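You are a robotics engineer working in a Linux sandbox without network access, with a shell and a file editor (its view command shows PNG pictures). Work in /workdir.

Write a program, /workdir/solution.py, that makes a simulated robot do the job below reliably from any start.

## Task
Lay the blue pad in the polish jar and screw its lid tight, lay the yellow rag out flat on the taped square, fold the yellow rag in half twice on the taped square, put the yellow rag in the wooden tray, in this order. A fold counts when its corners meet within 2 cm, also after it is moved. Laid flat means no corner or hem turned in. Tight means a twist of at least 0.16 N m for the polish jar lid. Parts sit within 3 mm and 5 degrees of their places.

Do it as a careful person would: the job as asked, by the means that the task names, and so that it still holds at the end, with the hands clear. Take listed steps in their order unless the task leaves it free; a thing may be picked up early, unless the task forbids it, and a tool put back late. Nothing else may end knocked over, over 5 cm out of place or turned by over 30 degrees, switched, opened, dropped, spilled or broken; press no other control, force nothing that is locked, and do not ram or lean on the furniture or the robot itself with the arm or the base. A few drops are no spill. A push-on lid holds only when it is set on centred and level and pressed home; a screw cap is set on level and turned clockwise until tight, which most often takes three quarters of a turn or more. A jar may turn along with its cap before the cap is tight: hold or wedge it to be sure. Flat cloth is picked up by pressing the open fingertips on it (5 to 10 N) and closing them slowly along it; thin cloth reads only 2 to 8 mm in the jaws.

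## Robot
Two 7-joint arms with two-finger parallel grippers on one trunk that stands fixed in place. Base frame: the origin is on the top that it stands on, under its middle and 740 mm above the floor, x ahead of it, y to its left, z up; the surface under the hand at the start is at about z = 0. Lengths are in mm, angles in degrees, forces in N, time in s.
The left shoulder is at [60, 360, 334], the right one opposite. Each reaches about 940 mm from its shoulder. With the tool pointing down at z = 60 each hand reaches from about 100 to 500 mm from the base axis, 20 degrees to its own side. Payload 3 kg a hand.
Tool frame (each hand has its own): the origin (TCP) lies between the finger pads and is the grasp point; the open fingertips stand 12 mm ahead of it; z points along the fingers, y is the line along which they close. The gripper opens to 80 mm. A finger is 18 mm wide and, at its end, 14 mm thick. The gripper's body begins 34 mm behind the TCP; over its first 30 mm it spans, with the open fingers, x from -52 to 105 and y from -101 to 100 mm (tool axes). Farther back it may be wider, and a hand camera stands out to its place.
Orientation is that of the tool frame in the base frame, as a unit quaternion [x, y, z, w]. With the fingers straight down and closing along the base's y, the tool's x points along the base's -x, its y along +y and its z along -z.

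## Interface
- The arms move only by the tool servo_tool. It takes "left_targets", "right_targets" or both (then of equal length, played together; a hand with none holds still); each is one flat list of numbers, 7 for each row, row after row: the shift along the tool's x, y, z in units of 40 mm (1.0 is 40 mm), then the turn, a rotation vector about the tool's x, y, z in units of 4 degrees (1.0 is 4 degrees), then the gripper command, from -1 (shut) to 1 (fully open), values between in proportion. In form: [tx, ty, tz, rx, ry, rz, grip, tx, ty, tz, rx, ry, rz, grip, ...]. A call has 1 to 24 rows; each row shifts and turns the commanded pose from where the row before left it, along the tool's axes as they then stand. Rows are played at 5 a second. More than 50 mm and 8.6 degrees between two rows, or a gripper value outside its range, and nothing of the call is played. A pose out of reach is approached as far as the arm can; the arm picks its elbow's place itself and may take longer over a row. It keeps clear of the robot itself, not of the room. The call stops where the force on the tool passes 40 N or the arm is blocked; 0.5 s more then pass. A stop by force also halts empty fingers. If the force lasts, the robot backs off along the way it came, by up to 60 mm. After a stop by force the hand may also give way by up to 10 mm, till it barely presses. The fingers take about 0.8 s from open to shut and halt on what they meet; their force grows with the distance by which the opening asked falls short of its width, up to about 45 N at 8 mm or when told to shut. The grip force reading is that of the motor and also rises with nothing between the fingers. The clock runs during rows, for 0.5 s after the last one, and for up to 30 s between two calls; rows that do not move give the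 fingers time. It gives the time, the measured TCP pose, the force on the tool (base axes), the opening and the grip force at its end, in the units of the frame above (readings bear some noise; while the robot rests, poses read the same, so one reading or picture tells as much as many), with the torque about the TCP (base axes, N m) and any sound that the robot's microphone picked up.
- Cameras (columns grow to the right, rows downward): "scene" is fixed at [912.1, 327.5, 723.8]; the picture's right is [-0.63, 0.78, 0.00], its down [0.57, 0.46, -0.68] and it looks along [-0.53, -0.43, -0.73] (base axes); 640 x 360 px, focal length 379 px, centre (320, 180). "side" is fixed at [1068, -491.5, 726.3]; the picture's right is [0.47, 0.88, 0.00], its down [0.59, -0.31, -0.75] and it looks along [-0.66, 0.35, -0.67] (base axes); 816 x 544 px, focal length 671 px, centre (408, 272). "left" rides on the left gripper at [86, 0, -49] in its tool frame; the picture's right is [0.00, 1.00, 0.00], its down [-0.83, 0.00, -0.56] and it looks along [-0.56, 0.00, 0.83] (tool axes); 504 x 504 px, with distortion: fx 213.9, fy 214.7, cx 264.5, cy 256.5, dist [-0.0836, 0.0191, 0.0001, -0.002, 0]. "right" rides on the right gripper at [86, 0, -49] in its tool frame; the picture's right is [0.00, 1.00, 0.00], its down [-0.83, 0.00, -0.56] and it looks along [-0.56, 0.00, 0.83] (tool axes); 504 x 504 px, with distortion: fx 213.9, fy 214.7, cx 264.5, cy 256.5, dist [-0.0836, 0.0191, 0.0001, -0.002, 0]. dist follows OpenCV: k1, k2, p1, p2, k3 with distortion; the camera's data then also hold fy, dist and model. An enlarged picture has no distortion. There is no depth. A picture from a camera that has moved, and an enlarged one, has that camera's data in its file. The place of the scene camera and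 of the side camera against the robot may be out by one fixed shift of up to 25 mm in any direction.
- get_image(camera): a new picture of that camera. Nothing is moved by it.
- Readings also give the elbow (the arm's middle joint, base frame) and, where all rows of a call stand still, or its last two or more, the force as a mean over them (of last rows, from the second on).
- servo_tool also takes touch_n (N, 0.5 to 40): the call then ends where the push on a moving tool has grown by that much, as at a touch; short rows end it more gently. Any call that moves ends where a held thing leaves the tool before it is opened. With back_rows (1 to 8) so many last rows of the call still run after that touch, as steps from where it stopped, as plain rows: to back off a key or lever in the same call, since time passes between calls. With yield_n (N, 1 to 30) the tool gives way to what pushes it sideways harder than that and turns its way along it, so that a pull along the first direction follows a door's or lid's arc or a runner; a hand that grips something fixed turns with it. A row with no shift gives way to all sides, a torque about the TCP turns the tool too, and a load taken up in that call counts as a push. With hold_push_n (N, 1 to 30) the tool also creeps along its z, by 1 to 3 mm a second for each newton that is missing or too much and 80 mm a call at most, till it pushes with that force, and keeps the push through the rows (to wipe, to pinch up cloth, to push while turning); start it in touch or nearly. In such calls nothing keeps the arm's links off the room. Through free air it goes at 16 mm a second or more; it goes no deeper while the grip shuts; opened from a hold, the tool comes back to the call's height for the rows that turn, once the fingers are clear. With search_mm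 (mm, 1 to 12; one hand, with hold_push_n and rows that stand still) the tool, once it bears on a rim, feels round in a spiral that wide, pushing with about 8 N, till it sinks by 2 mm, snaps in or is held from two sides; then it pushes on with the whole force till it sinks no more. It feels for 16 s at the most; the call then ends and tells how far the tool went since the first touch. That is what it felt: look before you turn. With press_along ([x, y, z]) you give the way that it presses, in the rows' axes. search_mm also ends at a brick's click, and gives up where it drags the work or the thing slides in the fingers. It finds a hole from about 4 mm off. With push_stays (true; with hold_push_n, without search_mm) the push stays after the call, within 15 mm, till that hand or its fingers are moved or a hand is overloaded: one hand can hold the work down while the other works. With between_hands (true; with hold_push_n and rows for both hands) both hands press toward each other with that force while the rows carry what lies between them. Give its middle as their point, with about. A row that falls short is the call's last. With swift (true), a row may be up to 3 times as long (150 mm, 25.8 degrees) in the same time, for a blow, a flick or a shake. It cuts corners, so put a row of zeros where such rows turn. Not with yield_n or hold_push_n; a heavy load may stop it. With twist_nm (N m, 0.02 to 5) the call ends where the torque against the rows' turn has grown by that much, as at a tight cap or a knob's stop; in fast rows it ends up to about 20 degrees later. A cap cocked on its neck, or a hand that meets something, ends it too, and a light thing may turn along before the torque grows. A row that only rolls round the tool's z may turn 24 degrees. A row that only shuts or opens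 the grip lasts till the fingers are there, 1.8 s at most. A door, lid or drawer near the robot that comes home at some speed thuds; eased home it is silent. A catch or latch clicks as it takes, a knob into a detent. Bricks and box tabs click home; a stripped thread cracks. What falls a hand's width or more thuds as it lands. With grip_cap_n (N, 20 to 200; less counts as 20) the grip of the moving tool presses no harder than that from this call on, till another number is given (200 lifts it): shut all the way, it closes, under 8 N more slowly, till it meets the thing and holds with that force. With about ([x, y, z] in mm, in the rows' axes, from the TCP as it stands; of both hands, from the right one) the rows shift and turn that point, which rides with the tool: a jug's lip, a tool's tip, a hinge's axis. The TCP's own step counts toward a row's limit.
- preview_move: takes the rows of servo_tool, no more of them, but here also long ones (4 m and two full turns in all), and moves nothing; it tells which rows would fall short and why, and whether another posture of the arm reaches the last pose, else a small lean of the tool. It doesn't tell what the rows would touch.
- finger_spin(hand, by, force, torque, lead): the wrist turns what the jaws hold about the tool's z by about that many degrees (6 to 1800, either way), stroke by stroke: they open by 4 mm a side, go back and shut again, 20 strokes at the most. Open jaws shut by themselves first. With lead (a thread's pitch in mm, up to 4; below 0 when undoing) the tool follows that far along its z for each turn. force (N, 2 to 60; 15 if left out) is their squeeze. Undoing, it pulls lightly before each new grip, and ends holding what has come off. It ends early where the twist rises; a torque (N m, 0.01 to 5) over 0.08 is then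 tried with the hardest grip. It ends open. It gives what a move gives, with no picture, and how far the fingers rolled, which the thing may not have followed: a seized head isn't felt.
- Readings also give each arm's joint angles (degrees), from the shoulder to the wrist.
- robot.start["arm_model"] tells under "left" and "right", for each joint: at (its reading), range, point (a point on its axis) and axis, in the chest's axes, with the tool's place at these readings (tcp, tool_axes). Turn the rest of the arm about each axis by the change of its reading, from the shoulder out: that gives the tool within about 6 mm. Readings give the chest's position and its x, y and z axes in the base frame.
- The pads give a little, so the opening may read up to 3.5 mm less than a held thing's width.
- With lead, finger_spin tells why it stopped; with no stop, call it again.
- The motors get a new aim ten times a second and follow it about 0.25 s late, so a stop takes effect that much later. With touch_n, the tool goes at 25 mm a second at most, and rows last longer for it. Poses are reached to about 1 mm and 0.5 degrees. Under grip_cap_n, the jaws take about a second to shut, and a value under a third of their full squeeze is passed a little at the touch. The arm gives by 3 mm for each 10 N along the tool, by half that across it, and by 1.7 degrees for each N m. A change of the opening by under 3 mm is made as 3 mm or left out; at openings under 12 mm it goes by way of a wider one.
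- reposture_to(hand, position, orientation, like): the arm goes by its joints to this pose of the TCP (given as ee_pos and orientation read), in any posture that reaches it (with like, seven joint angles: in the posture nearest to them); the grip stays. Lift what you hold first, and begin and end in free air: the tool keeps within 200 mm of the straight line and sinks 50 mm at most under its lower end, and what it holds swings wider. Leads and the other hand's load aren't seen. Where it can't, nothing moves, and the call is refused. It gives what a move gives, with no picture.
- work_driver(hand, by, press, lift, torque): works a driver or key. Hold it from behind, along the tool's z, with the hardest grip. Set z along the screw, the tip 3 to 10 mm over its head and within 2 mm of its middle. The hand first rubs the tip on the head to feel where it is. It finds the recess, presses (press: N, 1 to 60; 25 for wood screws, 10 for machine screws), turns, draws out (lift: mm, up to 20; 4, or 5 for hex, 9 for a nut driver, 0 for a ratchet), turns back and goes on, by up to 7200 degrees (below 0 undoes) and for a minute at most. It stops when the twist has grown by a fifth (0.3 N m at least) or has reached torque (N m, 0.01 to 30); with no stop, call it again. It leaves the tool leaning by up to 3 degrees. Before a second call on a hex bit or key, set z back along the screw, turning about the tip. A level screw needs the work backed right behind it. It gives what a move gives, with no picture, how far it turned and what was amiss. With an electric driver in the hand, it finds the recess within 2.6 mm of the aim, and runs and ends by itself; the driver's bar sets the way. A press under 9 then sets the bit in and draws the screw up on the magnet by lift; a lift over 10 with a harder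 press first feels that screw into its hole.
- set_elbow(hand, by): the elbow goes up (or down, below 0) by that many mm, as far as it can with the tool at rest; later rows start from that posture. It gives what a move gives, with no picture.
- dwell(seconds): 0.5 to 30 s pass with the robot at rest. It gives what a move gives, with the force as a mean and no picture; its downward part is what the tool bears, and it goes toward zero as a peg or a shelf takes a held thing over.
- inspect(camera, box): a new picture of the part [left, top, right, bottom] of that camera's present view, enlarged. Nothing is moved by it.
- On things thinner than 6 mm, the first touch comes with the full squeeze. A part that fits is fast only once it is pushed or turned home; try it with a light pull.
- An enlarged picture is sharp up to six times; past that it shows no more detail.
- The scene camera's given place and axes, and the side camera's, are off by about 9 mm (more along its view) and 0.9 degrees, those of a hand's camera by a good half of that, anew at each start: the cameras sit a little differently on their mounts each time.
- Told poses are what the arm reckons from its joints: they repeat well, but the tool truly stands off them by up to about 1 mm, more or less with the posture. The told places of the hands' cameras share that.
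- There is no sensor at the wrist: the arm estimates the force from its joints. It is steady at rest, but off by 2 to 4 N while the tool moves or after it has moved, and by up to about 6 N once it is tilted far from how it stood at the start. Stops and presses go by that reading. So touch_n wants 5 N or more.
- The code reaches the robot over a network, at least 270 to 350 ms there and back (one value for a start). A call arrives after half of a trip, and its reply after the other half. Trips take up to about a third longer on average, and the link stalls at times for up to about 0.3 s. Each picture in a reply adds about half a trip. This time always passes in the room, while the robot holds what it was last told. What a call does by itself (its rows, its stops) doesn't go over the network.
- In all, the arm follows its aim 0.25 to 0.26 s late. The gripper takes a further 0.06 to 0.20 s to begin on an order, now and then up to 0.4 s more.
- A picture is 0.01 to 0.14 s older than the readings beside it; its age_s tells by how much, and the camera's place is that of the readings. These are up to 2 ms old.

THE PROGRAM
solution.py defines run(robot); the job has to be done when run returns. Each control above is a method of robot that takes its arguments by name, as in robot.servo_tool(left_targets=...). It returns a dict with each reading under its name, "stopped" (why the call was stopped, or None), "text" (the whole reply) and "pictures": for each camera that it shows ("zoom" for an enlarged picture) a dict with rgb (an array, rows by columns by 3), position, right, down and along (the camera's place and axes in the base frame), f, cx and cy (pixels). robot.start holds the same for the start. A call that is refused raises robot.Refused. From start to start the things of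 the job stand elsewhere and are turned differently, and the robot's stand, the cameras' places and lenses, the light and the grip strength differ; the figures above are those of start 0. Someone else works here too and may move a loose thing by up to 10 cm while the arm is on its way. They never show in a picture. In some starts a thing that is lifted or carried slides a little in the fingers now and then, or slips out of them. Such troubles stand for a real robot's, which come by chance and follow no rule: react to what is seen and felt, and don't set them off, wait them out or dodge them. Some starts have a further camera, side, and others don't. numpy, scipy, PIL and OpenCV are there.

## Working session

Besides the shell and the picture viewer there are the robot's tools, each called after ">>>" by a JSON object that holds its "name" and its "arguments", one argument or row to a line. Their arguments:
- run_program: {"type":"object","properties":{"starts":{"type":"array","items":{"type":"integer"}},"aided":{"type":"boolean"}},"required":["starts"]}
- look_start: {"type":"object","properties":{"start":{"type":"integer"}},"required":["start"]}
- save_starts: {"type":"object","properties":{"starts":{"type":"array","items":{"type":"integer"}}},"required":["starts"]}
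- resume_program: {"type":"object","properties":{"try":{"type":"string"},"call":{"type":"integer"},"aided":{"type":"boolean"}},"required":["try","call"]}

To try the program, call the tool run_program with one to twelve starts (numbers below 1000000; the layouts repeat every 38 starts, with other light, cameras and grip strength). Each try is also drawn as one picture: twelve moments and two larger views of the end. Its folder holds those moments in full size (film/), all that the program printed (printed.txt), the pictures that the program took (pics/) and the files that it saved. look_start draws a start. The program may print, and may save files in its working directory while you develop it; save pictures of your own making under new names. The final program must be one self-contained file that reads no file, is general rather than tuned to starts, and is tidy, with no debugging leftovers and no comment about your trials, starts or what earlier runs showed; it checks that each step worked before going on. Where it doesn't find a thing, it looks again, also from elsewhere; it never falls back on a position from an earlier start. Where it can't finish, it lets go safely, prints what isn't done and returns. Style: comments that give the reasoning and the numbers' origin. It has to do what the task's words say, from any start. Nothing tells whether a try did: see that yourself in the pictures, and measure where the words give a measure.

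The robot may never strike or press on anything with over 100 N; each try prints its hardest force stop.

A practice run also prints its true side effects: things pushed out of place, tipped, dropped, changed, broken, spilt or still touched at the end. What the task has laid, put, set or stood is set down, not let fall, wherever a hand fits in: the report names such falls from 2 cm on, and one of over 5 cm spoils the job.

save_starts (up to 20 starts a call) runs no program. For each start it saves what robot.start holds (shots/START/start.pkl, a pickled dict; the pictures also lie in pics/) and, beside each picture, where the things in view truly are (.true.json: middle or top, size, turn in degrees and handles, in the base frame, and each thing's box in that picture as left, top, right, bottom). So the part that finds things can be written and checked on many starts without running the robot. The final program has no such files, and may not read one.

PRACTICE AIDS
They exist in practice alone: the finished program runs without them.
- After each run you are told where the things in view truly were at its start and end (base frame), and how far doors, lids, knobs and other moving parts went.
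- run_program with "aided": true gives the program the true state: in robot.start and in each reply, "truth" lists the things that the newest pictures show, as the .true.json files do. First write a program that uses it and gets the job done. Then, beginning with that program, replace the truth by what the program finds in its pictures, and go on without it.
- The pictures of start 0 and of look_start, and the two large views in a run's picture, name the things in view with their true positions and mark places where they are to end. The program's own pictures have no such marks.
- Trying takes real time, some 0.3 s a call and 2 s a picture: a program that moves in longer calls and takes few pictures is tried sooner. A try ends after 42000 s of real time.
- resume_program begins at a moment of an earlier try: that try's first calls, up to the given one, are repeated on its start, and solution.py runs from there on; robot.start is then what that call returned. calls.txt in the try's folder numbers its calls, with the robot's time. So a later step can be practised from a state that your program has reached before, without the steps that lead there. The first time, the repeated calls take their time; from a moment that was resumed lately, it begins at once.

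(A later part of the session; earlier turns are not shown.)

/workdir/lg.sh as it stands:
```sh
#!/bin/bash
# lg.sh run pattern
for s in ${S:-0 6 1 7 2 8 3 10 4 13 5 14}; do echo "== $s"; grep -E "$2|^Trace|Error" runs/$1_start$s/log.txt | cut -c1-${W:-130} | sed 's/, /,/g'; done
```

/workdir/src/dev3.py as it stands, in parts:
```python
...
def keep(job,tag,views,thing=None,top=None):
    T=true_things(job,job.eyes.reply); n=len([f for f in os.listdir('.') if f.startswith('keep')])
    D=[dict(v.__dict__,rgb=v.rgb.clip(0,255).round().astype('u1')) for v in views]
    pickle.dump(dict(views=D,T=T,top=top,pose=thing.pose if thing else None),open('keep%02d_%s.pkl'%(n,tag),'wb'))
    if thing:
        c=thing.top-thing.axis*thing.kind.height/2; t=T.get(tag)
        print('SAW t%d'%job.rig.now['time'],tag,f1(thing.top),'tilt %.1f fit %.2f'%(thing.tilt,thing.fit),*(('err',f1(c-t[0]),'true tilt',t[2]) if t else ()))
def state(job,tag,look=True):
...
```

```bash
cd /workdir; sed -n 1,62p runs/036_start0/calls.txt | awk '{printf "%s:%s%s ",$1,$2,substr($4,1,1)}'; echo; S="1 2 6 7 8 9 16 32" W=135 ./lg.sh 036 "VAR|SAW|last|gripped|laid|set on|search|stroke|regrip|cut|clear" | sed 's/the commanded.*//; s/(left hand): //; s/stopped in//; s/the torque grew.*/tq/; s/true tilt/tt/'
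```

```text
1:2.0s 2:2.4g 3:2.9g 4:6.1s 5:6.5g 6:7.0g 7:10.1s 8:10.5g 9:11.0g 10:15.0s 11:20.2s 12:20.6g 13:23.1s 14:23.4i 15:25.6s 16:26.0i 17:28.0s 18:28.4i 19:30.4s 20:30.9i 21:34.0s 22:34.3i 23:36.4s 24:36.7i 25:38.8s 26:39.1i 27:41.1s 28:41.4i 29:44.0s 30:44.4i 31:45.9s 32:47.5s 33:49.0s 34:49.4g 35:51.2s 36:52.5s 37:52.9i 38:54.4s 39:56.1s 40:58.5s 41:58.8i 42:59.3g 43:61.3s 44:61.6i 45:63.6s 46:64.0i 47:66.0s 48:66.3i 49:68.3s 50:68.8i 51:75.7s 52:79.4s 53:79.7i 54:81.3s 55:82.9s 56:84.7s 57:85.0g 58:87.0s 59:88.1s 60:93.7s 61:96.8s 62:97.1i 
== 1
VAR squeeze=24 off=0 push=20
SAW t29 jar [-53.7,332.9,64.1] tilt 0.2 fit 0.56 err [-0.2,-0.7,0.6] tt 0
SAW t40 pad [157.7,319.8,23.6] tilt 26.1 fit 0.46 err [-0.1,-0.6,1.5] tt 31
   last look 0.54 yaw 15
  gripped t49 [160.2,320.4,28.7] F[0,1,4] M-0.08 w26.4 g7 jar[-54,334,38] y164 t0
  laid t59 [-53.4,333.5,136.4] F[1,0,-1] M-0.05 w41.6 g0 jar[-55,334,38] y164 t0 pad[2,0,15] y-123 t0
SAW t70 lid [124.2,246.2,21.6] tilt 14.7 fit 0.42 err [-0.2,-0.8,-0.2] tt 18
   last look 0.45 yaw -55
  gripped t82 [124.9,246.7,22.6] F[-1,1,0] M0.02 w52.4 g20 jar[-55,334,38] y164 t0 pad[2,0,15] y-123 t0
SAW t98 jar [-53.8,332.7,64.2] tilt 0.3 fit 0.58 err [0.6,-0.9,0.7] tt 0
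  set on t103 [-53.6,332.8,76.1] F[-2,0,1] M0.03 w52.4 g20 jar[-55,333,38] y164 t0 pad[2,1,15] y-123 t0 lid[1,0,30] y61 t3
  stroke t109 [-52.2,332.1,68.2] F[1,3,18] M-0.02 w52.4 g20 jar[-53,333,37] y162 t0 pad[2,0,16] y-123 t0 lid[0,0,24] y118 t0
  regrip t118 [-53.3,332.5,69.4] F[0,0,-1] M-0.05 w52.8 g19 
  stroke t124 [-52.4,330.9,61.4] F[-1,-1,19] M0.07 w52.8 g20 jar[-53,331,37] y2 t0 pad[-1,-1,16] y-123 t0 lid[0,0,22] y-22 t0
    cut 138  row 2 tq
    cut 139  row 3 tq
    cut 141  row 7 tq
  clear t155 [-52.9,332.3,139.9] F[-1,0,-1] M-0.04 w65.6 g0 jar[-47,330,38] y-173 t0 pad[1,1,15] y-123 t0 lid[0,0,22] y-22 t0
SAW t166 lid [-45.7,329.2,66.5] tilt 1.3 fit 0.42 err [0.7,-0.5,-0.5] tt 0
== 2
VAR squeeze=27 off=2 push=28
SAW t29 jar [-20.2,313.0,63.6] tilt 2.9 fit 0.54 err [-0.5,-0.3,0.1] tt 0
SAW t39 pad [59.4,305.4,29.1] tilt 4.6 fit 0.33 err [-1.4,0.2,1.1] tt 0
   last look 0.38 yaw -180
  gripped t54 [59.3,306.3,32.8] F[-3,2,2] M0.11 w28.5 g4 jar[-19,314,38] y174 t0
  laid t63 [-20.8,313.4,134.8] F[-2,0,0] M0.07 w42.5 g0 jar[-19,314,38] y174 t0 pad[0,-1,15] y1 t0
SAW t73 lid [140.8,317.6,26.8] tilt 3.6 fit 0.32 err [-1.3,0.7,0.9] tt 0
   last look 0.50 yaw 29
  gripped t81 [141.0,317.6,27.1] F[0,-2,2] M0.04 w52.6 g29 jar[-19,314,38] y174 t0 pad[0,-1,15] y1 t0
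SAW t100 jar [-19.4,313.1,63.9] tilt 1.1 fit 0.54 err [-0.7,-0.6,0.4] tt 0
  set on t105 [-16.6,312.6,76.1] F[-3,0,10] M0.12 w52.6 g29 jar[-18,314,37] y174 t0 pad[-1,-1,16] y1 t0 lid[1,-2,32] y161 t4
   search ['the left tool went since the first touch: [-6.2,-0.6,-4.6]']
  searched t122 [-22.7,312.1,71.6] F[-2,-1,9] M-0.01 w52.3 g29 jar[-22,312,38] y179 t1 pad[-1,-1,15] y1 t1 lid[0,0,27] y156 t1
  stroke t131 [-22.4,308.6,63.7] F[-1,-5,31] M0.08 w52.3 g29 jar[-21,308,38] y107 t3 pad[-2,1,16] y1 t3 lid[-1,0,25] y-76 t3
  regrip t139 [-19.6,312.9,68.5] F[-2,-1,1] M0.07 w52.6 g29 
  stroke t146 [-17.1,310.7,62.9] F[-1,-1,30] M0.26 w52.6 g30 jar[-15,307,37] y4 t0 pad[0,3,16] y1 t0 lid[-1,0,22] y81 t0
    cut 160  row 2 tq
    cut 161  row 2 tq
    cut 163  row 3 tq
    cut 169  row 4 tq
  clear t176 [-19.7,313.3,140.1] F[0,0,0] M0.03 w66.3 g0 jar[-7,309,38] y-121 t0 pad[2,-1,15] y1 t0 lid[0,0,22] y80 t0
SAW t187 lid [-7.2,310.3,66.9] tilt 1.5 fit 0.45 err [-0.4,1.0,-0.1] tt 0
== 6
VAR squeeze=27 off=0 push=20
SAW t29 jar [-16.0,286.5,62.7] tilt 0.1 fit 0.62 err [-0.4,-1.1,-0.8] tt 0
SAW t39 pad [60.2,309.6,27.6] tilt 1.2 fit 0.52 err [0.1,-1.1,-0.4] tt 0
   last look 0.52 yaw -170
  gripped t54 [59.9,309.8,31.9] F[1,0,-1] M-0.01 w25.7 g6 jar[-16,288,38] y-163 t0
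  laid t63 [-16.6,286.5,134.8] F[1,-1,1] M0.02 w41.9 g0 jar[-14,288,38] y-163 t0 pad[2,1,15] y-8 t0
SAW t74 lid [164.5,334.7,25.1] tilt 2.2 fit 0.45 err [-0.6,-1.2,-0.9] tt 0
   last look 0.50 yaw -15
  gripped t83 [164.4,334.1,26.0] F[1,0,-1] M0.02 w52.1 g43 jar[-14,288,38] y-163 t0 pad[2,1,15] y-8 t0
SAW t101 jar [-13.2,286.9,62.6] tilt 0.1 fit 0.66 err [0.5,-0.8,-0.9] tt 0
  set on t106 [-13.2,286.5,74.9] F[-2,0,5] M0.09 w51.8 g41 jar[-13,288,37] y-163 t0 pad[1,1,16] y-8 t0 lid[0,0,27] y-63 t0
   search ['the left tool went since the first touch: [0.6,0.4,0.0]']
  searched t123 [-12.4,286.9,74.9] F[0,2,8] M0.08 w51.8 g41 jar[-13,288,37] y-164 t0 pad[2,1,16] y-7 t0 lid[0,0,27] y-63 t0
  stroke t130 [-11.0,286.3,71.4] F[2,4,19] M0.09 w51.8 g42 jar[-11,287,37] y-165 t0 pad[1,1,16] y-7 t0 lid[0,0,24] y-6 t0
  regrip t138 [-13.4,287.1,72.4] F[-1,-1,1] M0.05 w52.4 g44 
  stroke t144 [-11.5,285.7,69.9] F[1,-3,21] M0.10 w52.4 g43 jar[-12,286,37] y22 t0 pad[-2,-1,16] y-8 t0 lid[0,0,22] y-136 t0
    cut 157  row 3 tq
    cut 159  row 3 tq
    cut 161  row 6 tq
  clear t177 [-13.2,286.3,139.8] F[1,1,0] M0.10 w66.0 g0 jar[-5,285,38] y-155 t0 pad[2,0,15] y-7 t0 lid[0,0,22] y-138 t0
SAW t188 lid [-4.1,284.7,65.5] tilt 0.5 fit 0.48 err [0.6,-0.0,-1.5] tt 0
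== 7
VAR squeeze=24 off=2 push=20
SAW t30 jar [-46.4,317.7,63.2] tilt 0.1 fit 0.70 err [-0.5,-0.5,-0.3] tt 0
SAW t40 pad [33.5,317.2,28.3] tilt 0.2 fit 0.65 err [-0.5,0.1,0.3] tt 0
   last look 0.70 yaw 45
  gripped t49 [33.7,317.4,32.6] F[-1,1,1] M0.09 w26.5 g6 jar[-46,318,38] y180 t0
  laid t58 [-46.1,318.1,135.1] F[-1,2,-2] M0.19 w42.4 g0 jar[-46,318,38] y180 t0 pad[0,2,15] y-6 t0
SAW t68 lid [156.1,317.2,23.4] tilt 21.2 fit 0.53 err [-0.5,0.0,-1.1] tt 24
   last look 0.56 yaw 0
  gripped t83 [156.8,317.3,24.0] F[0,-1,-1] M0.13 w52.6 g21 jar[-46,318,38] y180 t0 pad[0,2,15] y-6 t0
SAW t102 jar [-46.3,317.7,63.3] tilt 0.2 fit 0.72 err [-0.4,-0.4,-0.2] tt 0
  set on t107 [-44.4,318.4,73.1] F[0,0,0] M-0.03 w52.6 g21 jar[-45,318,38] y179 t0 pad[-1,1,15] y-10 t0 lid[0,0,28] y69 t4
  stroke t114 [-43.0,318.2,65.0] F[-1,2,21] M0.08 w52.4 g21 jar[-43,318,37] y176 t0 pad[-1,0,16] y-10 t0 lid[0,0,24] y125 t0
  regrip t123 [-46.5,317.8,67.6] F[0,1,-1] M0.03 w53.1 g21 
  stroke t130 [-44.8,316.2,63.3] F[-2,0,20] M0.09 w53.1 g21 jar[-45,317,37] y9 t0 pad[1,-1,16] y-10 t0 lid[0,0,22] y-12 t0
    cut 143  row 2 tq
    cut 144  row 3 tq
    cut 146  row 3 tq
    cut 148  row 5 tq
    cut 150  row 4 tq
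  clear t157 [-46.4,317.1,139.6] F[0,1,-2] M0.03 w66.4 g0 jar[-33,312,38] y-97 t0 pad[-1,-1,15] y-11 t0 lid[0,0,22] y-13 t0
SAW t169 lid [-32.5,312.8,66.0] tilt 1.8 fit 0.53 err [0.2,0.6,-1.0] tt 0
== 8
VAR squeeze=27 off=0 push=28
SAW t29 jar [-54.0,331.3,64.7] tilt 0.2 fit 0.66 err [0.3,0.1,1.2] tt 0
SAW t39 pad [25.1,321.6,29.8] tilt 0.4 fit 0.59 err [0.5,0.3,1.8] tt 0
   last look 0.58 yaw -180
  gripped t53 [26.2,322.0,33.8] F[0,2,2] M0.07 w27.9 g4 jar[-54,331,38] y173 t0
  laid t62 [-53.6,331.4,136.3] F[-1,1,-1] M-0.12 w42.2 g0 jar[-54,331,38] y173 t0 pad[-1,0,15] y1 t0
SAW t73 lid [110.7,261.7,37.1] tilt 64.9 fit 0.18 err [-34.1,73.7,27.1] tt 0
SAW t86 lid [144.0,182.2,15.5] tilt 1.0 fit 0.48 err [-0.0,0.6,1.5] tt 0
   last look 0.52 yaw -224
  gripped t94 [144.2,182.2,15.9] F[1,0,4] M0.04 w52.4 g35 jar[-54,331,38] y173 t0 pad[-1,0,15] y1 t0
SAW t107 jar [-54.2,331.5,65.0] tilt 0.4 fit 0.66 err [0.2,0.2,1.5] tt 0
  set on t112 [-53.6,331.0,74.8] F[1,2,1] M0.05 w52.1 g35 jar[-53,331,38] y174 t0 pad[2,-1,15] y10 t0 lid[-1,0,28] y-110 t3
  stroke t118 [-51.4,330.9,68.5] F[-1,3,28] M-0.01 w52.1 g34 jar[-51,331,37] y170 t0 pad[2,-2,16] y9 t0 lid[0,-1,24] y-50 t0
  regrip t126 [-54.8,331.4,70.0] F[0,2,1] M-0.09 w52.7 g35 
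  stroke t135 [-52.8,329.5,66.4] F[2,-1,25] M0.06 w52.7 g35 jar[-53,330,37] y10 t0 pad[-2,1,16] y9 t0 lid[0,0,22] y164 t0
    cut 149  row 2 tq
    cut 151  row 4 tq
    cut 153  row 3 tq
    cut 155  row 4 tq
    cut 158  row 9 tq
  clear t167 [-53.9,331.2,140.5] F[1,1,-1] M-0.18 w66.0 g0 jar[-33,326,38] y-121 t0 pad[1,1,15] y10 t0 lid[0,0,22] y164 t0
SAW t178 lid [-32.4,326.9,67.2] tilt 1.6 fit 0.48 err [0.8,0.6,0.2] tt 0
    cut 191  row 5 tq
== 9
VAR squeeze=24 off=0 push=28
SAW t33 jar [3.7,326.0,64.5] tilt 0.4 fit 0.57 err [0.2,-0.1,1.0] tt 0
SAW t44 pad [80.8,306.2,29.8] tilt 1.1 fit 0.51 err [-0.5,-0.0,1.8] tt 0
   last look 0.55 yaw -185
  gripped t59 [80.4,305.7,34.4] F[-1,1,1] M-0.03 w25.8 g5 jar[3,326,38] y166 t0
  laid t69 [3.0,325.3,136.2] F[0,-1,0] M0.02 w41.8 g0 jar[3,326,38] y166 t0 pad[-2,-1,15] y9 t0
SAW t79 lid [137.9,252.3,26.9] tilt 1.7 fit 0.42 err [0.5,0.3,0.9] tt 0
   last look 0.39 yaw 44
  gripped t88 [137.8,251.4,27.8] F[-1,0,2] M0.03 w52.6 g23 jar[3,326,38] y166 t0 pad[-2,-1,15] y9 t0
SAW t107 jar [3.4,326.3,64.5] tilt 0.2 fit 0.64 err [-0.0,0.0,1.0] tt 0
  set on t113 [3.6,325.9,73.4] F[0,0,3] M0.16 w52.6 g24 jar[4,326,38] y165 t1 pad[-1,-2,15] y11 t1 lid[0,0,27] y87 t1
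  stroke t119 [5.4,324.1,64.4] F[-1,1,28] M0.13 w52.2 g23 jar[6,324,37] y161 t0 pad[-1,-1,16] y10 t0 lid[0,0,24] y142 t0
  regrip t128 [3.5,327.1,69.0] F[0,0,1] M0.13 w52.8 g24 
  stroke t134 [5.7,324.4,61.1] F[0,-2,31] M0.13 w53.0 g23 jar[6,323,37] y-2 t0 pad[0,2,16] y10 t0 lid[0,0,22] y4 t0
    cut 149  row 2 tq
    cut 151  row 4 tq
    cut 152  row 3 tq
    cut 154  row 5 tq
    cut 158  row 8 tq
  clear t166 [2.6,326.4,140.1] F[0,-1,1] M-0.05 w66.5 g0 jar[22,316,38] y-132 t0 pad[2,0,15] y10 t0 lid[0,0,22] y4 t0
SAW t178 lid [22.4,317.2,67.1] tilt 2.7 fit 0.50 err [0.3,0.8,0.1] tt 0
    cut 192  row 7 tq
== 16
VAR squeeze=24 off=0 push=20
SAW t29 jar [-1.9,298.6,64.9] tilt 0.0 fit 0.72 err [0.5,0.2,1.4] tt 0
SAW t40 pad [155.8,261.5,29.8] tilt 2.2 fit 0.60 err [0.3,0.5,1.8] tt 0
   last look 0.62 yaw 50
  gripped t48 [156.3,262.3,34.6] F[0,1,1] M0.03 w27.0 g6 jar[-2,298,38] y176 t0
  laid t58 [-1.7,299.4,137.0] F[-1,-1,-1] M-0.08 w41.8 g0 jar[-2,298,38] y176 t0 pad[-1,-1,15] y3 t0
SAW t68 lid [183.3,334.8,23.2] tilt 17.8 fit 0.50 err [-0.3,0.2,1.5] tt 18
   last look 0.61 yaw 50
  gripped t84 [184.1,336.3,24.3] F[0,0,0] M0.00 w52.1 g21 jar[-2,298,38] y176 t0 pad[-1,-1,15] y3 t0
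SAW t104 jar [-2.0,298.8,64.8] tilt 0.2 fit 0.76 err [0.4,0.4,1.3] tt 0
  set on t109 [-1.1,299.9,77.1] F[1,0,-1] M0.07 w52.1 g21 jar[-2,298,38] y176 t0 pad[-1,-1,15] y3 t0 lid[0,0,29] y46 t1
   search ['the left tool went since the first touch: [0.4,-1.4,-0.1]']
  searched t127 [-0.5,298.1,74.4] F[1,2,6] M0.08 w52.1 g22 jar[-1,297,38] y-172 t1 pad[-2,-1,15] y2 t1 lid[0,0,26] y33 t1
  stroke t133 [1.2,297.6,70.9] F[4,1,18] M0.07 w52.1 g22 jar[2,296,38] y-179 t1 pad[-2,-1,15] y2 t1 lid[-1,0,23] y96 t1
  regrip t141 [-2.3,298.7,71.2] F[0,0,-1] M-0.11 w52.8 g21 
    cut 150  row 21 tq
  stroke t150 [0.7,297.9,69.9] F[0,1,0] M0.01 w52.8 g21 jar[3,297,38] y66 t0 pad[1,3,15] y1 t0 lid[0,0,22] y-29 t0
    cut 163  row 2 tq
    cut 165  row 5 tq
    cut 171  row 8 tq
  clear t183 [-2.0,298.7,140.2] F[1,-1,0] M-0.04 w66.1 g0 jar[8,291,38] y-115 t0 pad[0,-2,15] y-1 t0 lid[0,0,22] y-31 t0
SAW t194 lid [8.2,291.6,67.3] tilt 1.9 fit 0.57 err [0.3,0.3,0.3] tt 0
== 32
VAR squeeze=24 off=2 push=28
SAW t32 jar [15.1,323.4,65.6] tilt 0.1 fit 0.68 err [-0.3,-0.7,2.1] tt 0
SAW t42 pad [95.1,319.5,30.9] tilt 0.8 fit 0.55 err [-0.3,0.1,2.9] tt 0
   last look 0.60 yaw -174
  gripped t57 [94.7,319.7,35.0] F[-1,0,0] M0.12 w25.8 g7 jar[15,324,38] y177 t0
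  laid t66 [14.6,323.4,137.9] F[-1,1,0] M0.07 w41.9 g0 jar[13,323,38] y177 t0 pad[-1,1,15] y5 t0
SAW t76 lid [171.6,266.2,25.1] tilt 19.6 fit 0.50 err [-0.8,0.1,1.5] tt 22
   last look 0.45 yaw -94
  gripped t88 [171.8,265.9,25.9] F[0,0,0] M0.20 w52.4 g44 jar[13,323,38] y177 t0 pad[-1,1,15] y5 t0
SAW t103 jar [13.5,323.5,65.9] tilt 0.3 fit 0.67 err [0.1,0.2,2.4] tt 0
  set on t108 [15.8,323.3,79.8] F[0,1,4] M0.24 w52.2 g43 jar[14,323,37] y177 t0 pad[-2,1,16] y5 t0 lid[2,1,33] y-61 t3
   search ['the left tool went since the first touch: [6.3,-2.9,-5.6]']
  searched t126 [22.1,320.6,74.0] F[-1,4,8] M0.06 w51.9 g42 jar[23,321,38] y-175 t2 pad[0,2,16] y1 t2 lid[0,0,27] y-72 t2
  stroke t132 [24.6,317.4,68.5] F[-1,1,29] M-0.04 w51.9 g42 jar[25,318,37] y-177 t0 pad[0,3,16] y2 t0 lid[-1,0,24] y-16 t1
  regrip t141 [13.3,324.0,70.6] F[0,1,0] M0.11 w52.6 g43 
  stroke t147 [15.5,320.2,68.9] F[1,-2,28] M0.23 w52.6 g43 jar[15,321,37] y7 t0 pad[2,-1,16] y0 t0 lid[0,0,22] y-145 t0
    cut 162  row 2 tq
    cut 163  row 3 tq
    cut 165  row 5 tq
    cut 168  row 8 tq
  clear t179 [12.6,323.2,139.8] F[1,0,-1] M0.08 w65.8 g0 jar[29,316,38] y-148 t0 pad[-1,1,15] y1 t0 lid[0,0,22] y-145 t0
SAW t191 lid [29.0,316.1,68.3] tilt 1.7 fit 0.51 err [-0.4,-0.2,1.3] tt 0
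    cut 198  row 4 tq
```

```bash
cd /workdir && ls && cat b.sh && wc -l src/*.py && cat src/head.py src/const.py src/geo.py src/view.py
```

```text
b.sh
build.sh
cams.py
devlib.py
lg.sh
mock.py
mont.py
old
pics
pm.py
runs
shots
solution.py
src
start0
strip.py
summ.py
t_cal.py
t_jar.py
t_rag.py
vis.py
zm.sh
#!/bin/bash
# b.sh part... : dev build with the common parts
cd /workdir; F=""; for n in head const geo view tape rig eyes round polish ragsee rag dev dev2 dev3 "$@"; do F="$F src/$n.py"; done; cat $F > solution.py; python mock.py ${M:-0}; tail -${T:-3} /tmp/mock_start${M:-0}/log.txt | cut -c1-170
     6 src/const.py
    76 src/core0.py
    18 src/dev.py
    46 src/dev2.py
    19 src/dev3.py
    22 src/e1.py
    54 src/e10.py
    43 src/e12.py
    28 src/e13.py
    57 src/e14.py
    37 src/e15.py
    44 src/e16.py
    59 src/e17.py
    34 src/e18.py
    22 src/e19.py
    18 src/e2.py
    32 src/e3.py
    16 src/e4.py
    52 src/e5.py
    49 src/e6.py
    90 src/e7.py
    14 src/e7a.py
    16 src/e8.py
    89 src/e9.py
    49 src/eyes.py
    62 src/geo.py
    10 src/head.py
    44 src/m10.py
    82 src/m11.py
    46 src/m12.py
    34 src/m13.py
    26 src/m14.py
    21 src/m15.py
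    22 src/m16.py
    25 src/m17.py
     8 src/m18.py
    10 src/m19.py
     8 src/m20.py
    10 src/m21.py
    12 src/m22.py
     8 src/m23.py
     9 src/m24.py
    10 src/m25.py
    17 src/m26.py
    31 src/m27.py
   134 src/polish.py
   213 src/rag.py
    83 src/ragsee.py
   121 src/rig.py
   115 src/round.py
   116 src/tape.py
    67 src/view.py
  2334 total
import itertools
import re
from collections import namedtuple

import cv2
import numpy as np
from scipy import ndimage
from scipy.optimize import least_squares
from scipy.spatial.transform import Rotation as Rot


# Sizes in mm, measured in pictures of the things.
RAG_SIDES = (376, 332)
TRAY_SIDE, TRAY_RIM = 240, 40
BOARD_TOP = 12

HANDS = ("left", "right")
UP = np.array([0.0, 0.0, 1.0])


def heading(degrees):
    """Unit vectors on the table for these angles from the x axis."""
    radians = np.radians(degrees)
    return np.stack([np.cos(radians), np.sin(radians)], -1)


def bearing(vector):
    return float(np.degrees(np.arctan2(vector[1], vector[0])))


def wrap(degrees, middle=0.0):
    return (degrees - middle + 180) % 360 - 180 + middle


def length(vector):
    return float(np.linalg.norm(vector))


def unit(vector):
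    return np.asarray(vector, float) / max(length(vector), 1e-9)


def at(xy, z):
    return np.array([xy[0], xy[1], z], float)


def turn(axis, degrees):
    return Rot.from_rotvec(unit(axis) * degrees, degrees=True).as_matrix()


def halfway(a, b):
    return a @ Rot.from_rotvec(Rot.from_matrix(a.T @ b).as_rotvec() / 2).as_matrix()


def down(yaw, pitch=0.0):
    """The tool pointing down, with its camera on the side opposite to `yaw` and the jaws
    closing across it. A pitch above 0 tips the fingers toward the camera's side."""
    return turn(UP, yaw) @ turn((0, 1, 0), pitch) @ np.diag([-1.0, 1.0, -1.0])


def across(vector):
    """The vector turned a quarter turn to the left."""
    return np.array([-vector[1], vector[0]])


class Frame:
    """A frame on the bench top, given by its place and yaw in the base frame."""

    def __init__(self, origin=(0, 0), yaw=0.0):
        self.origin, self.yaw = at(origin, 0), yaw

    def axes(self, axes):
        return turn(UP, -self.yaw) @ np.asarray(axes, float)

    def point(self, point):
        return self.axes(np.asarray(point, float) - self.origin)


class View:
    """One picture with its camera. `mount` (3 angles in degrees, 3 shifts in mm, in
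    the camera's axes) corrects the told pose for the way the camera really sits."""

    def __init__(self, picture, mount=None, frame=Frame()):
        self.rgb = np.asarray(picture["rgb"], np.float32)
        self.told_axes = frame.axes(np.column_stack([picture[k] for k in ("right", "down", "along")]))
        self.told_pos = frame.point(picture["position"])
        self.focal = np.array([picture["f"], picture.get("fy", picture["f"])], float)
        self.centre = np.array([picture["cx"], picture["cy"]], float)
        self.dist = np.array(picture.get("dist", np.zeros(5)), float)
        self.remount(np.zeros(6) if mount is None else mount)

    def remount(self, mount):
        self.axes = self.told_axes @ Rot.from_rotvec(mount[:3], degrees=True).as_matrix()
        self.pos = self.told_pos + self.told_axes @ mount[3:]

    def project(self, points):
        local = (np.asarray(points, float) - self.pos) @ self.axes
        depth = np.maximum(local[..., 2], 1e-3)
        x, y = local[..., 0] / depth, local[..., 1] / depth
        k1, k2, p1, p2, k3 = self.dist
        r2 = np.minimum(x * x + y * y, 6.0)  # the lens model holds only inside the picture
        k = 1 + k1 * r2 + k2 * r2 ** 2 + k3 * r2 ** 3
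        bent = np.stack([x * k + 2 * p1 * x * y + p2 * (r2 + 2 * x * x),
                         y * k + p1 * (r2 + 2 * y * y) + 2 * p2 * x * y], -1)
        return np.clip(bent * self.focal + self.centre, -1e4, 1e4)

    def flat_pixels(self, pixels):
        """Pixels as directions [x, y, 1] in the camera's axes."""
        bent = ((np.asarray(pixels, float) - self.centre) / self.focal).reshape(-1, 1, 2)
        flat = cv2.undistortPointsIter(bent, np.eye(3), self.dist, None, None,
                                       (cv2.TERM_CRITERIA_COUNT, 30, 0)).reshape(-1, 2)
        return np.column_stack([flat, np.ones(len(flat))])

    def on_plane(self, flat, z=0.0):
        rays = flat @ self.axes.T
        return self.pos + rays * ((z - self.pos[2]) / rays[:, 2:])

    def sample(self, points, image=None):
        """Colours at points of the room (rows x columns x 3); 0 outside the picture."""
        pixels = self.project(points).astype(np.float32)
        return cv2.remap(self.rgb if image is None else image, pixels[..., 0], pixels[..., 1],
                         cv2.INTER_LINEAR)

    def plan(self, grid, z=0.0, image=None):
        """The picture as seen from straight above, on a Grid at height z."""
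        return self.sample(grid.points(z), image)


class Grid:
    """A raster on the table: rows run along x, columns along y."""

    def __init__(self, centre, half, step=1.0):
        self.step = step
        self.origin = np.asarray(centre, float)[:2] - half
        self.shape = tuple(np.broadcast_to(np.round(2 * np.asarray(half) / step), 2).astype(int))

    def points(self, z=0.0):
        cells = np.stack(np.indices(self.shape), -1)
        return np.concatenate([self.place(cells), np.full(self.shape + (1,), z)], -1)

    def place(self, cells):
        return self.origin + np.asarray(cells, float) * self.step

    def cell(self, xy):
        return (np.asarray(xy, float)[..., :2] - self.origin) / self.step
```

```bash
cd /workdir && cat src/tape.py src/rig.py src/eyes.py
```

```text
def table_colour(view):
    """The mean colour of the grey top in this picture: the camera's white balance."""
    colours = view.plan(Grid((480, -100), (200, 350), 5)).reshape(-1, 3)
    grey = np.ptp(colours, axis=1) < 0.3 * colours.max(axis=1)
    colour = np.median(colours[grey], axis=0) if grey.sum() > 50 else np.ones(3)
    return colour / colour.mean()


def blueness(colours):
    """Of white-balanced colours: the top reads 0, tape and pad 0.2, rag and wood -0.3."""
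    return (colours[..., 2] - colours[..., 0]) / (colours.sum(-1) + 15)


class Square:
    """The taped square: four strips, each a line normal . p = offset on the top."""

    def __init__(self, angles, offsets):
        self.angles, self.offsets = np.array(angles, float), np.array(offsets, float)

    @property
    def normals(self):
        return heading(self.angles)

    @property
    def corners(self):
        n, d = self.normals, self.offsets
        return np.array([np.linalg.solve(n[[i - 1, i]], d[[i - 1, i]]) for i in range(4)])

    @property
    def centre(self):
        return self.corners.mean(axis=0)

    @property
    def yaw(self):
        return float(np.mean(self.angles - [0, 90, 180, 270]))

    def margin(self, points):
        """How far the outermost point lies inside the middle line of the tape."""
        return float((self.offsets - np.asarray(points)[:, :2] @ self.normals.T).min())


def find_square(views):
    """A first fit: the turn at which the blue on the top falls into two pairs of lines."""
    grid = Grid((450, -150), (330, 450), 3)
    blue = sum((blueness(v.plan(grid)) > 0.1).astype(int) for v in views)
    points = grid.place(np.argwhere(blue >= 2))
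    if len(points) < 500:
        return None
    best = (0, None)
    for yaw in np.arange(-45, 45, 1.0):
        score, lines = 0, []
        for normal in heading([yaw, yaw + 90]):
            counts = np.bincount((points @ normal + 1500).astype(int), minlength=3000)
            counts = ndimage.gaussian_filter1d(counts.astype(float), 6)
            first = counts.argmax()
            score += counts[first]
            counts[max(first - 150, 0):first + 150] = 0
            score += counts.max()
            lines.append(sorted([first - 1500, counts.argmax() - 1500]))
        if score > best[0]:
            (x0, x1), (y0, y1) = lines
            best = (score, Square(yaw + np.array([0, 90, 180, 270]), [x1, y1, -x0, -y0]))
    return best[1]


def tape_marks(view, square):
    """Where the middle of each strip shows in a picture: (directions, strip numbers)."""
    across = np.arange(-30, 30.1, 1.0)
    corners, marks, strips = square.corners, [], []
    for i, normal in enumerate(square.normals):
        along = np.linspace(corners[i], corners[(i + 1) % 4], 40)[4:-4]
        points = along[:, None] + across[None, :, None] * normal
        colours = view.sample(np.dstack([points, np.zeros(points.shape[:2])]))
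        for row, colour in zip(points, colours):
            blue = blueness(colour)
            on = np.flatnonzero(blue > blue.max() / 2)
            if blue.max() < 0.13 or not 13 <= len(on) <= 26 or np.ptp(on) >= len(on):
                continue
            a, b = on[0], on[-1]
            if a < 6 or b > len(across) - 7:
                continue
            # Bare top must show on both sides, or a finger or the rag shifts the middle.
            beside = colour[[a - 6, b + 6]]
            bright = beside.sum(-1)
            if np.abs(blueness(beside)).max() > 0.05 or bright.min() < 0.8 * bright.max():
                continue
            weight = np.clip(blue[a - 5:b + 6] / blue.max() - 0.2, 0, 0.6)
            marks.append([*(weight @ row[a - 5:b + 6] / weight.sum()), 0.0])
            strips.append(i)
    if not marks:
        return np.zeros((0, 3)), np.zeros(0, int)
    return view.flat_pixels(view.project(marks)), np.array(strips)


def calibrate(views, square):
    """Fits both hand cameras' mounts and the square, so that every picture shows the
    tape in the same place. `views` maps a hand to its pictures."""
    mounts = np.zeros((2, 6))
    spread = np.array([0.5, 0.5, 0.5, 5.0, 5.0, 10.0])  # about the stated error of a mount
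    for _ in range(2):
        seen = [(k, v, *tape_marks(v, square)) for k, hand in enumerate(HANDS) for v in views[hand]]

        def misfit(x):
            lines, errors = Square(x[12:16], x[16:20]), []
            for k, view, flat, strips in seen:
                view.remount(x[6 * k:6 * k + 6])
                spots = view.on_plane(flat)
                off = (spots[:, :2] * lines.normals[strips]).sum(-1) - lines.offsets[strips]
                errors.append(off * 350 / np.linalg.norm(spots - view.pos, axis=1))
            return np.concatenate(errors + [(x[:12].reshape(2, 6) / spread).ravel() * 0.5])

        fit = least_squares(misfit, np.r_[mounts.ravel(), square.angles, square.offsets],
                            loss="soft_l1", f_scale=0.7)
        mounts, square = fit.x[:12].reshape(2, 6), Square(fit.x[12:16], fit.x[16:20])
        errors = misfit(fit.x)[:-12]
    return dict(zip(HANDS, mounts)), square, errors
# Joint 7 gives each hand about 330 degrees of yaw over the bench; these are the middles.
YAW_MIDDLE = {"left": -100.0, "right": 52.0}
# Distances from the shoulder at which the elbow is folded right in, and nearly straight.
NEAREST, FARTHEST = 270, 790


class Rig:
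    """The two arms, moved by goals in the base frame. A goal is (position, axes, opening);
    what is None or left out stays. Rows count from the pose last asked for, not from the
    measured one, so that pose is tracked here."""

    def __init__(self, robot):
        self.robot, self.now, self.frame = robot, robot.start, Frame()
        self.opening = {hand: self.width(hand) for hand in HANDS}
        self.aim = {}
        self.sync()

    def work_in(self, frame):
        """From now on, poses count in this frame instead of the base frame."""
        self.frame = frame
        self.aim = {hand: (frame.point(pos), frame.axes(axes)) for hand, (pos, axes) in self.aim.items()}

    def pos(self, hand):
        return self.frame.point(self.now[hand + "_ee_pos"])

    def axes(self, hand):
        return self.frame.axes(Rot.from_quat(self.now[hand + "_orientation"]).as_matrix())

    def reaches(self, hand, xy):
        """Whether the hand gets down to the top here while it points straight down."""
        shoulder = self.frame.point([60, 360 if hand == "left" else -360, 0])
        return NEAREST < length(xy - shoulder[:2]) < FARTHEST

    def width(self, hand):
        return float(self.now[hand + "_width"])

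    def force(self, hand):
        return self.frame.axes(self.now[hand + "_force"])

    def sync(self, hands=HANDS):
        for hand in hands:
            self.aim[hand] = (self.pos(hand), self.axes(hand))

    @staticmethod
    def split(hand, axes):
        """An orientation as a yaw within the hand's range and a lean (rotation vector)."""
        yaw = wrap(bearing((axes[1, 1], -axes[0, 1])), YAW_MIDDLE[hand])
        return yaw, Rot.from_matrix(down(yaw).T @ axes).as_rotvec(degrees=True)

    def yaw(self, hand):
        return self.split(hand, self.aim[hand][1])[0]

    def play(self, paths, **options):
        """Plays poses (position, axes, opening), one a row. False if cut short."""
        first = 0
        while first < len(next(iter(paths.values()))):
            targets = {}
            for hand, path in paths.items():
                rows = []
                for pos, axes, opening in path[first:first + 24]:
                    last_pos, last_axes = self.aim[hand]
                    rows += [*(last_axes.T @ (pos - last_pos) / 40),
                             *(Rot.from_matrix(last_axes.T @ axes).as_rotvec(degrees=True) / 4),
                             np.clip(opening / 40 - 1, -1, 1)]
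                    self.aim[hand], self.opening[hand] = (pos, axes), opening
                targets[hand + "_targets"] = np.round(rows, 6).tolist()
            self.now = self.robot.servo_tool(**targets, **options)
            stop = self.now["stopped"] or ""
            if not stop and "out of reach" not in self.now["text"]:
                first += 24
                continue
            self.sync(paths)
            row = re.search(r"row (\d+)", stop)
            if row:
                first += int(row.group(1)) - 1
                self.opening.update({hand: path[first][2] for hand, path in paths.items()})
            if not row or "left the tool" not in stop:
                return False
            # Cloth that shifts in the jaws also sets this stop off, so the move is finished
            # (by a half step, as the arm lags) and the caller checks what is still held.
            paths = {hand: [((self.aim[hand][0] + path[first][0]) / 2,
                             halfway(self.aim[hand][1], path[first][1]), path[first][2])] + path[first:]
                     for hand, path in paths.items()}
            first = 0
        return True

    def follow(self, legs, **options):
        """Straight legs in one go. A leg maps hands to goals, and may give "step" (mm a
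        row) and "rest" (rows of standing still at its end)."""
        hands = [hand for hand in HANDS if any(hand in leg for leg in legs)]
        last = {hand: (*self.aim[hand], self.opening[hand]) for hand in hands}
        paths = {hand: [] for hand in hands}
        for leg in legs:
            count, ends = 1, {}
            for hand in hands:
                goal = (*leg.get(hand, ()), None, None, None)
                pos, axes, opening = (old if new is None else new for old, new in zip(last[hand], goal))
                a, b = (np.r_[p, np.hstack(self.split(hand, r))] for p, r in (last[hand][:2], (pos, axes)))
                ends[hand] = (a, b, opening)
                # A row may be 50 mm and 8.6 degrees long.
                count = max(count, int(np.ceil(length(b[:3] - a[:3]) / leg.get("step", 45) - 1e-6)),
                            int(np.ceil(length(b[3:] - a[3:]) / 7.5)))
            for hand, (a, b, opening) in ends.items():
                for share in np.minimum(np.arange(1, count + leg.get("rest", 0) + 1) / count, 1):
                    x = a + (b - a) * share
                    axes = down(x[3]) @ Rot.from_rotvec(x[4:], degrees=True).as_matrix()
                    paths[hand].append((x[:3], axes, opening))
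                last[hand] = paths[hand][-1]
        return self.play(paths, **options)

    def move(self, **leg):
        return self.follow([leg])

    def roll(self, hand, by, step=22.0, **options):
        """Turns a hand about its own axis, clockwise from above. Such rows may be 24 degrees."""
        pos, axes = self.aim[hand]
        count = max(int(np.ceil(abs(by) / step)), 1)
        return self.play({hand: [(pos, axes @ turn(UP, by * (i + 1) / count), self.opening[hand])
                                 for i in range(count)]}, **options)


class Eyes:
    """The hand cameras. They sit up to 2 cm off their told places, so they are first fitted
    on the tape; the fixed cameras are too far off and too often hidden to be of use."""

    # Poses (position, yaw, pitch) that show the tape from different sides and heights.
    SURVEY = ({"left": ((520, 100, 300), -20, 25), "right": ((470, -200, 300), 0, 25)},
              {"left": ((460, 60, 220), -90, 10), "right": ((480, -220, 220), 80, 10)},
              {"left": ((450, 70, 300), -160, 20), "right": ((430, -260, 300), 150, 20)})

    def __init__(self, rig):
        self.rig = rig
        views = {hand: [View(rig.robot.start["pictures"][hand])] for hand in HANDS}
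        for poses in self.SURVEY:
            rig.move(**{hand: (np.array(p, float), down(yaw, pitch), 80)
                        for hand, (p, yaw, pitch) in poses.items()})
            for hand in HANDS:
                views[hand].append(View(rig.robot.get_image(camera=hand)["pictures"][hand]))
        self.white = {hand: np.median([table_colour(v) for v in views[hand]], axis=0).astype(np.float32)
                      for hand in HANDS}
        for hand in HANDS:
            for view in views[hand]:
                view.rgb /= self.white[hand]
        square = find_square(views["left"] + views["right"])
        self.mounts, self.square, errors = calibrate(views, square)
        self.survey = views
        self.lenses = {hand: views[hand][-1] for hand in HANDS}
        for hand, lens in self.lenses.items():  # from here on in the tool's frame
            lens.pos, lens.axes = (lens.pos - rig.pos(hand)) @ rig.axes(hand), rig.axes(hand).T @ lens.axes
        rig.work_in(Frame(self.square.centre, self.square.yaw))

    def view(self, hand, box=None):
        if box is None:
            reply = self.rig.robot.get_image(camera=hand)
            picture = reply["pictures"][hand]
        else:
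            reply = self.rig.robot.inspect(camera=hand, box=[int(x) for x in box])
            picture = reply["pictures"]["zoom"]
        self.reply = reply
        view = View(picture, self.mounts[hand], self.rig.frame)
        view.rgb /= self.white[hand]
        return view

    def close_view(self, hand, point, half):
        """An enlarged picture of what lies within `half` of a point."""
        lens, local = self.lenses[hand], (point - self.rig.pos(hand)) @ self.rig.axes(hand)
        pixel, reach = lens.project(local), half * lens.focal[0] / length(local - lens.pos)
        return self.view(hand, np.clip([*(pixel - reach), *(pixel + reach)], 0, 503))
```

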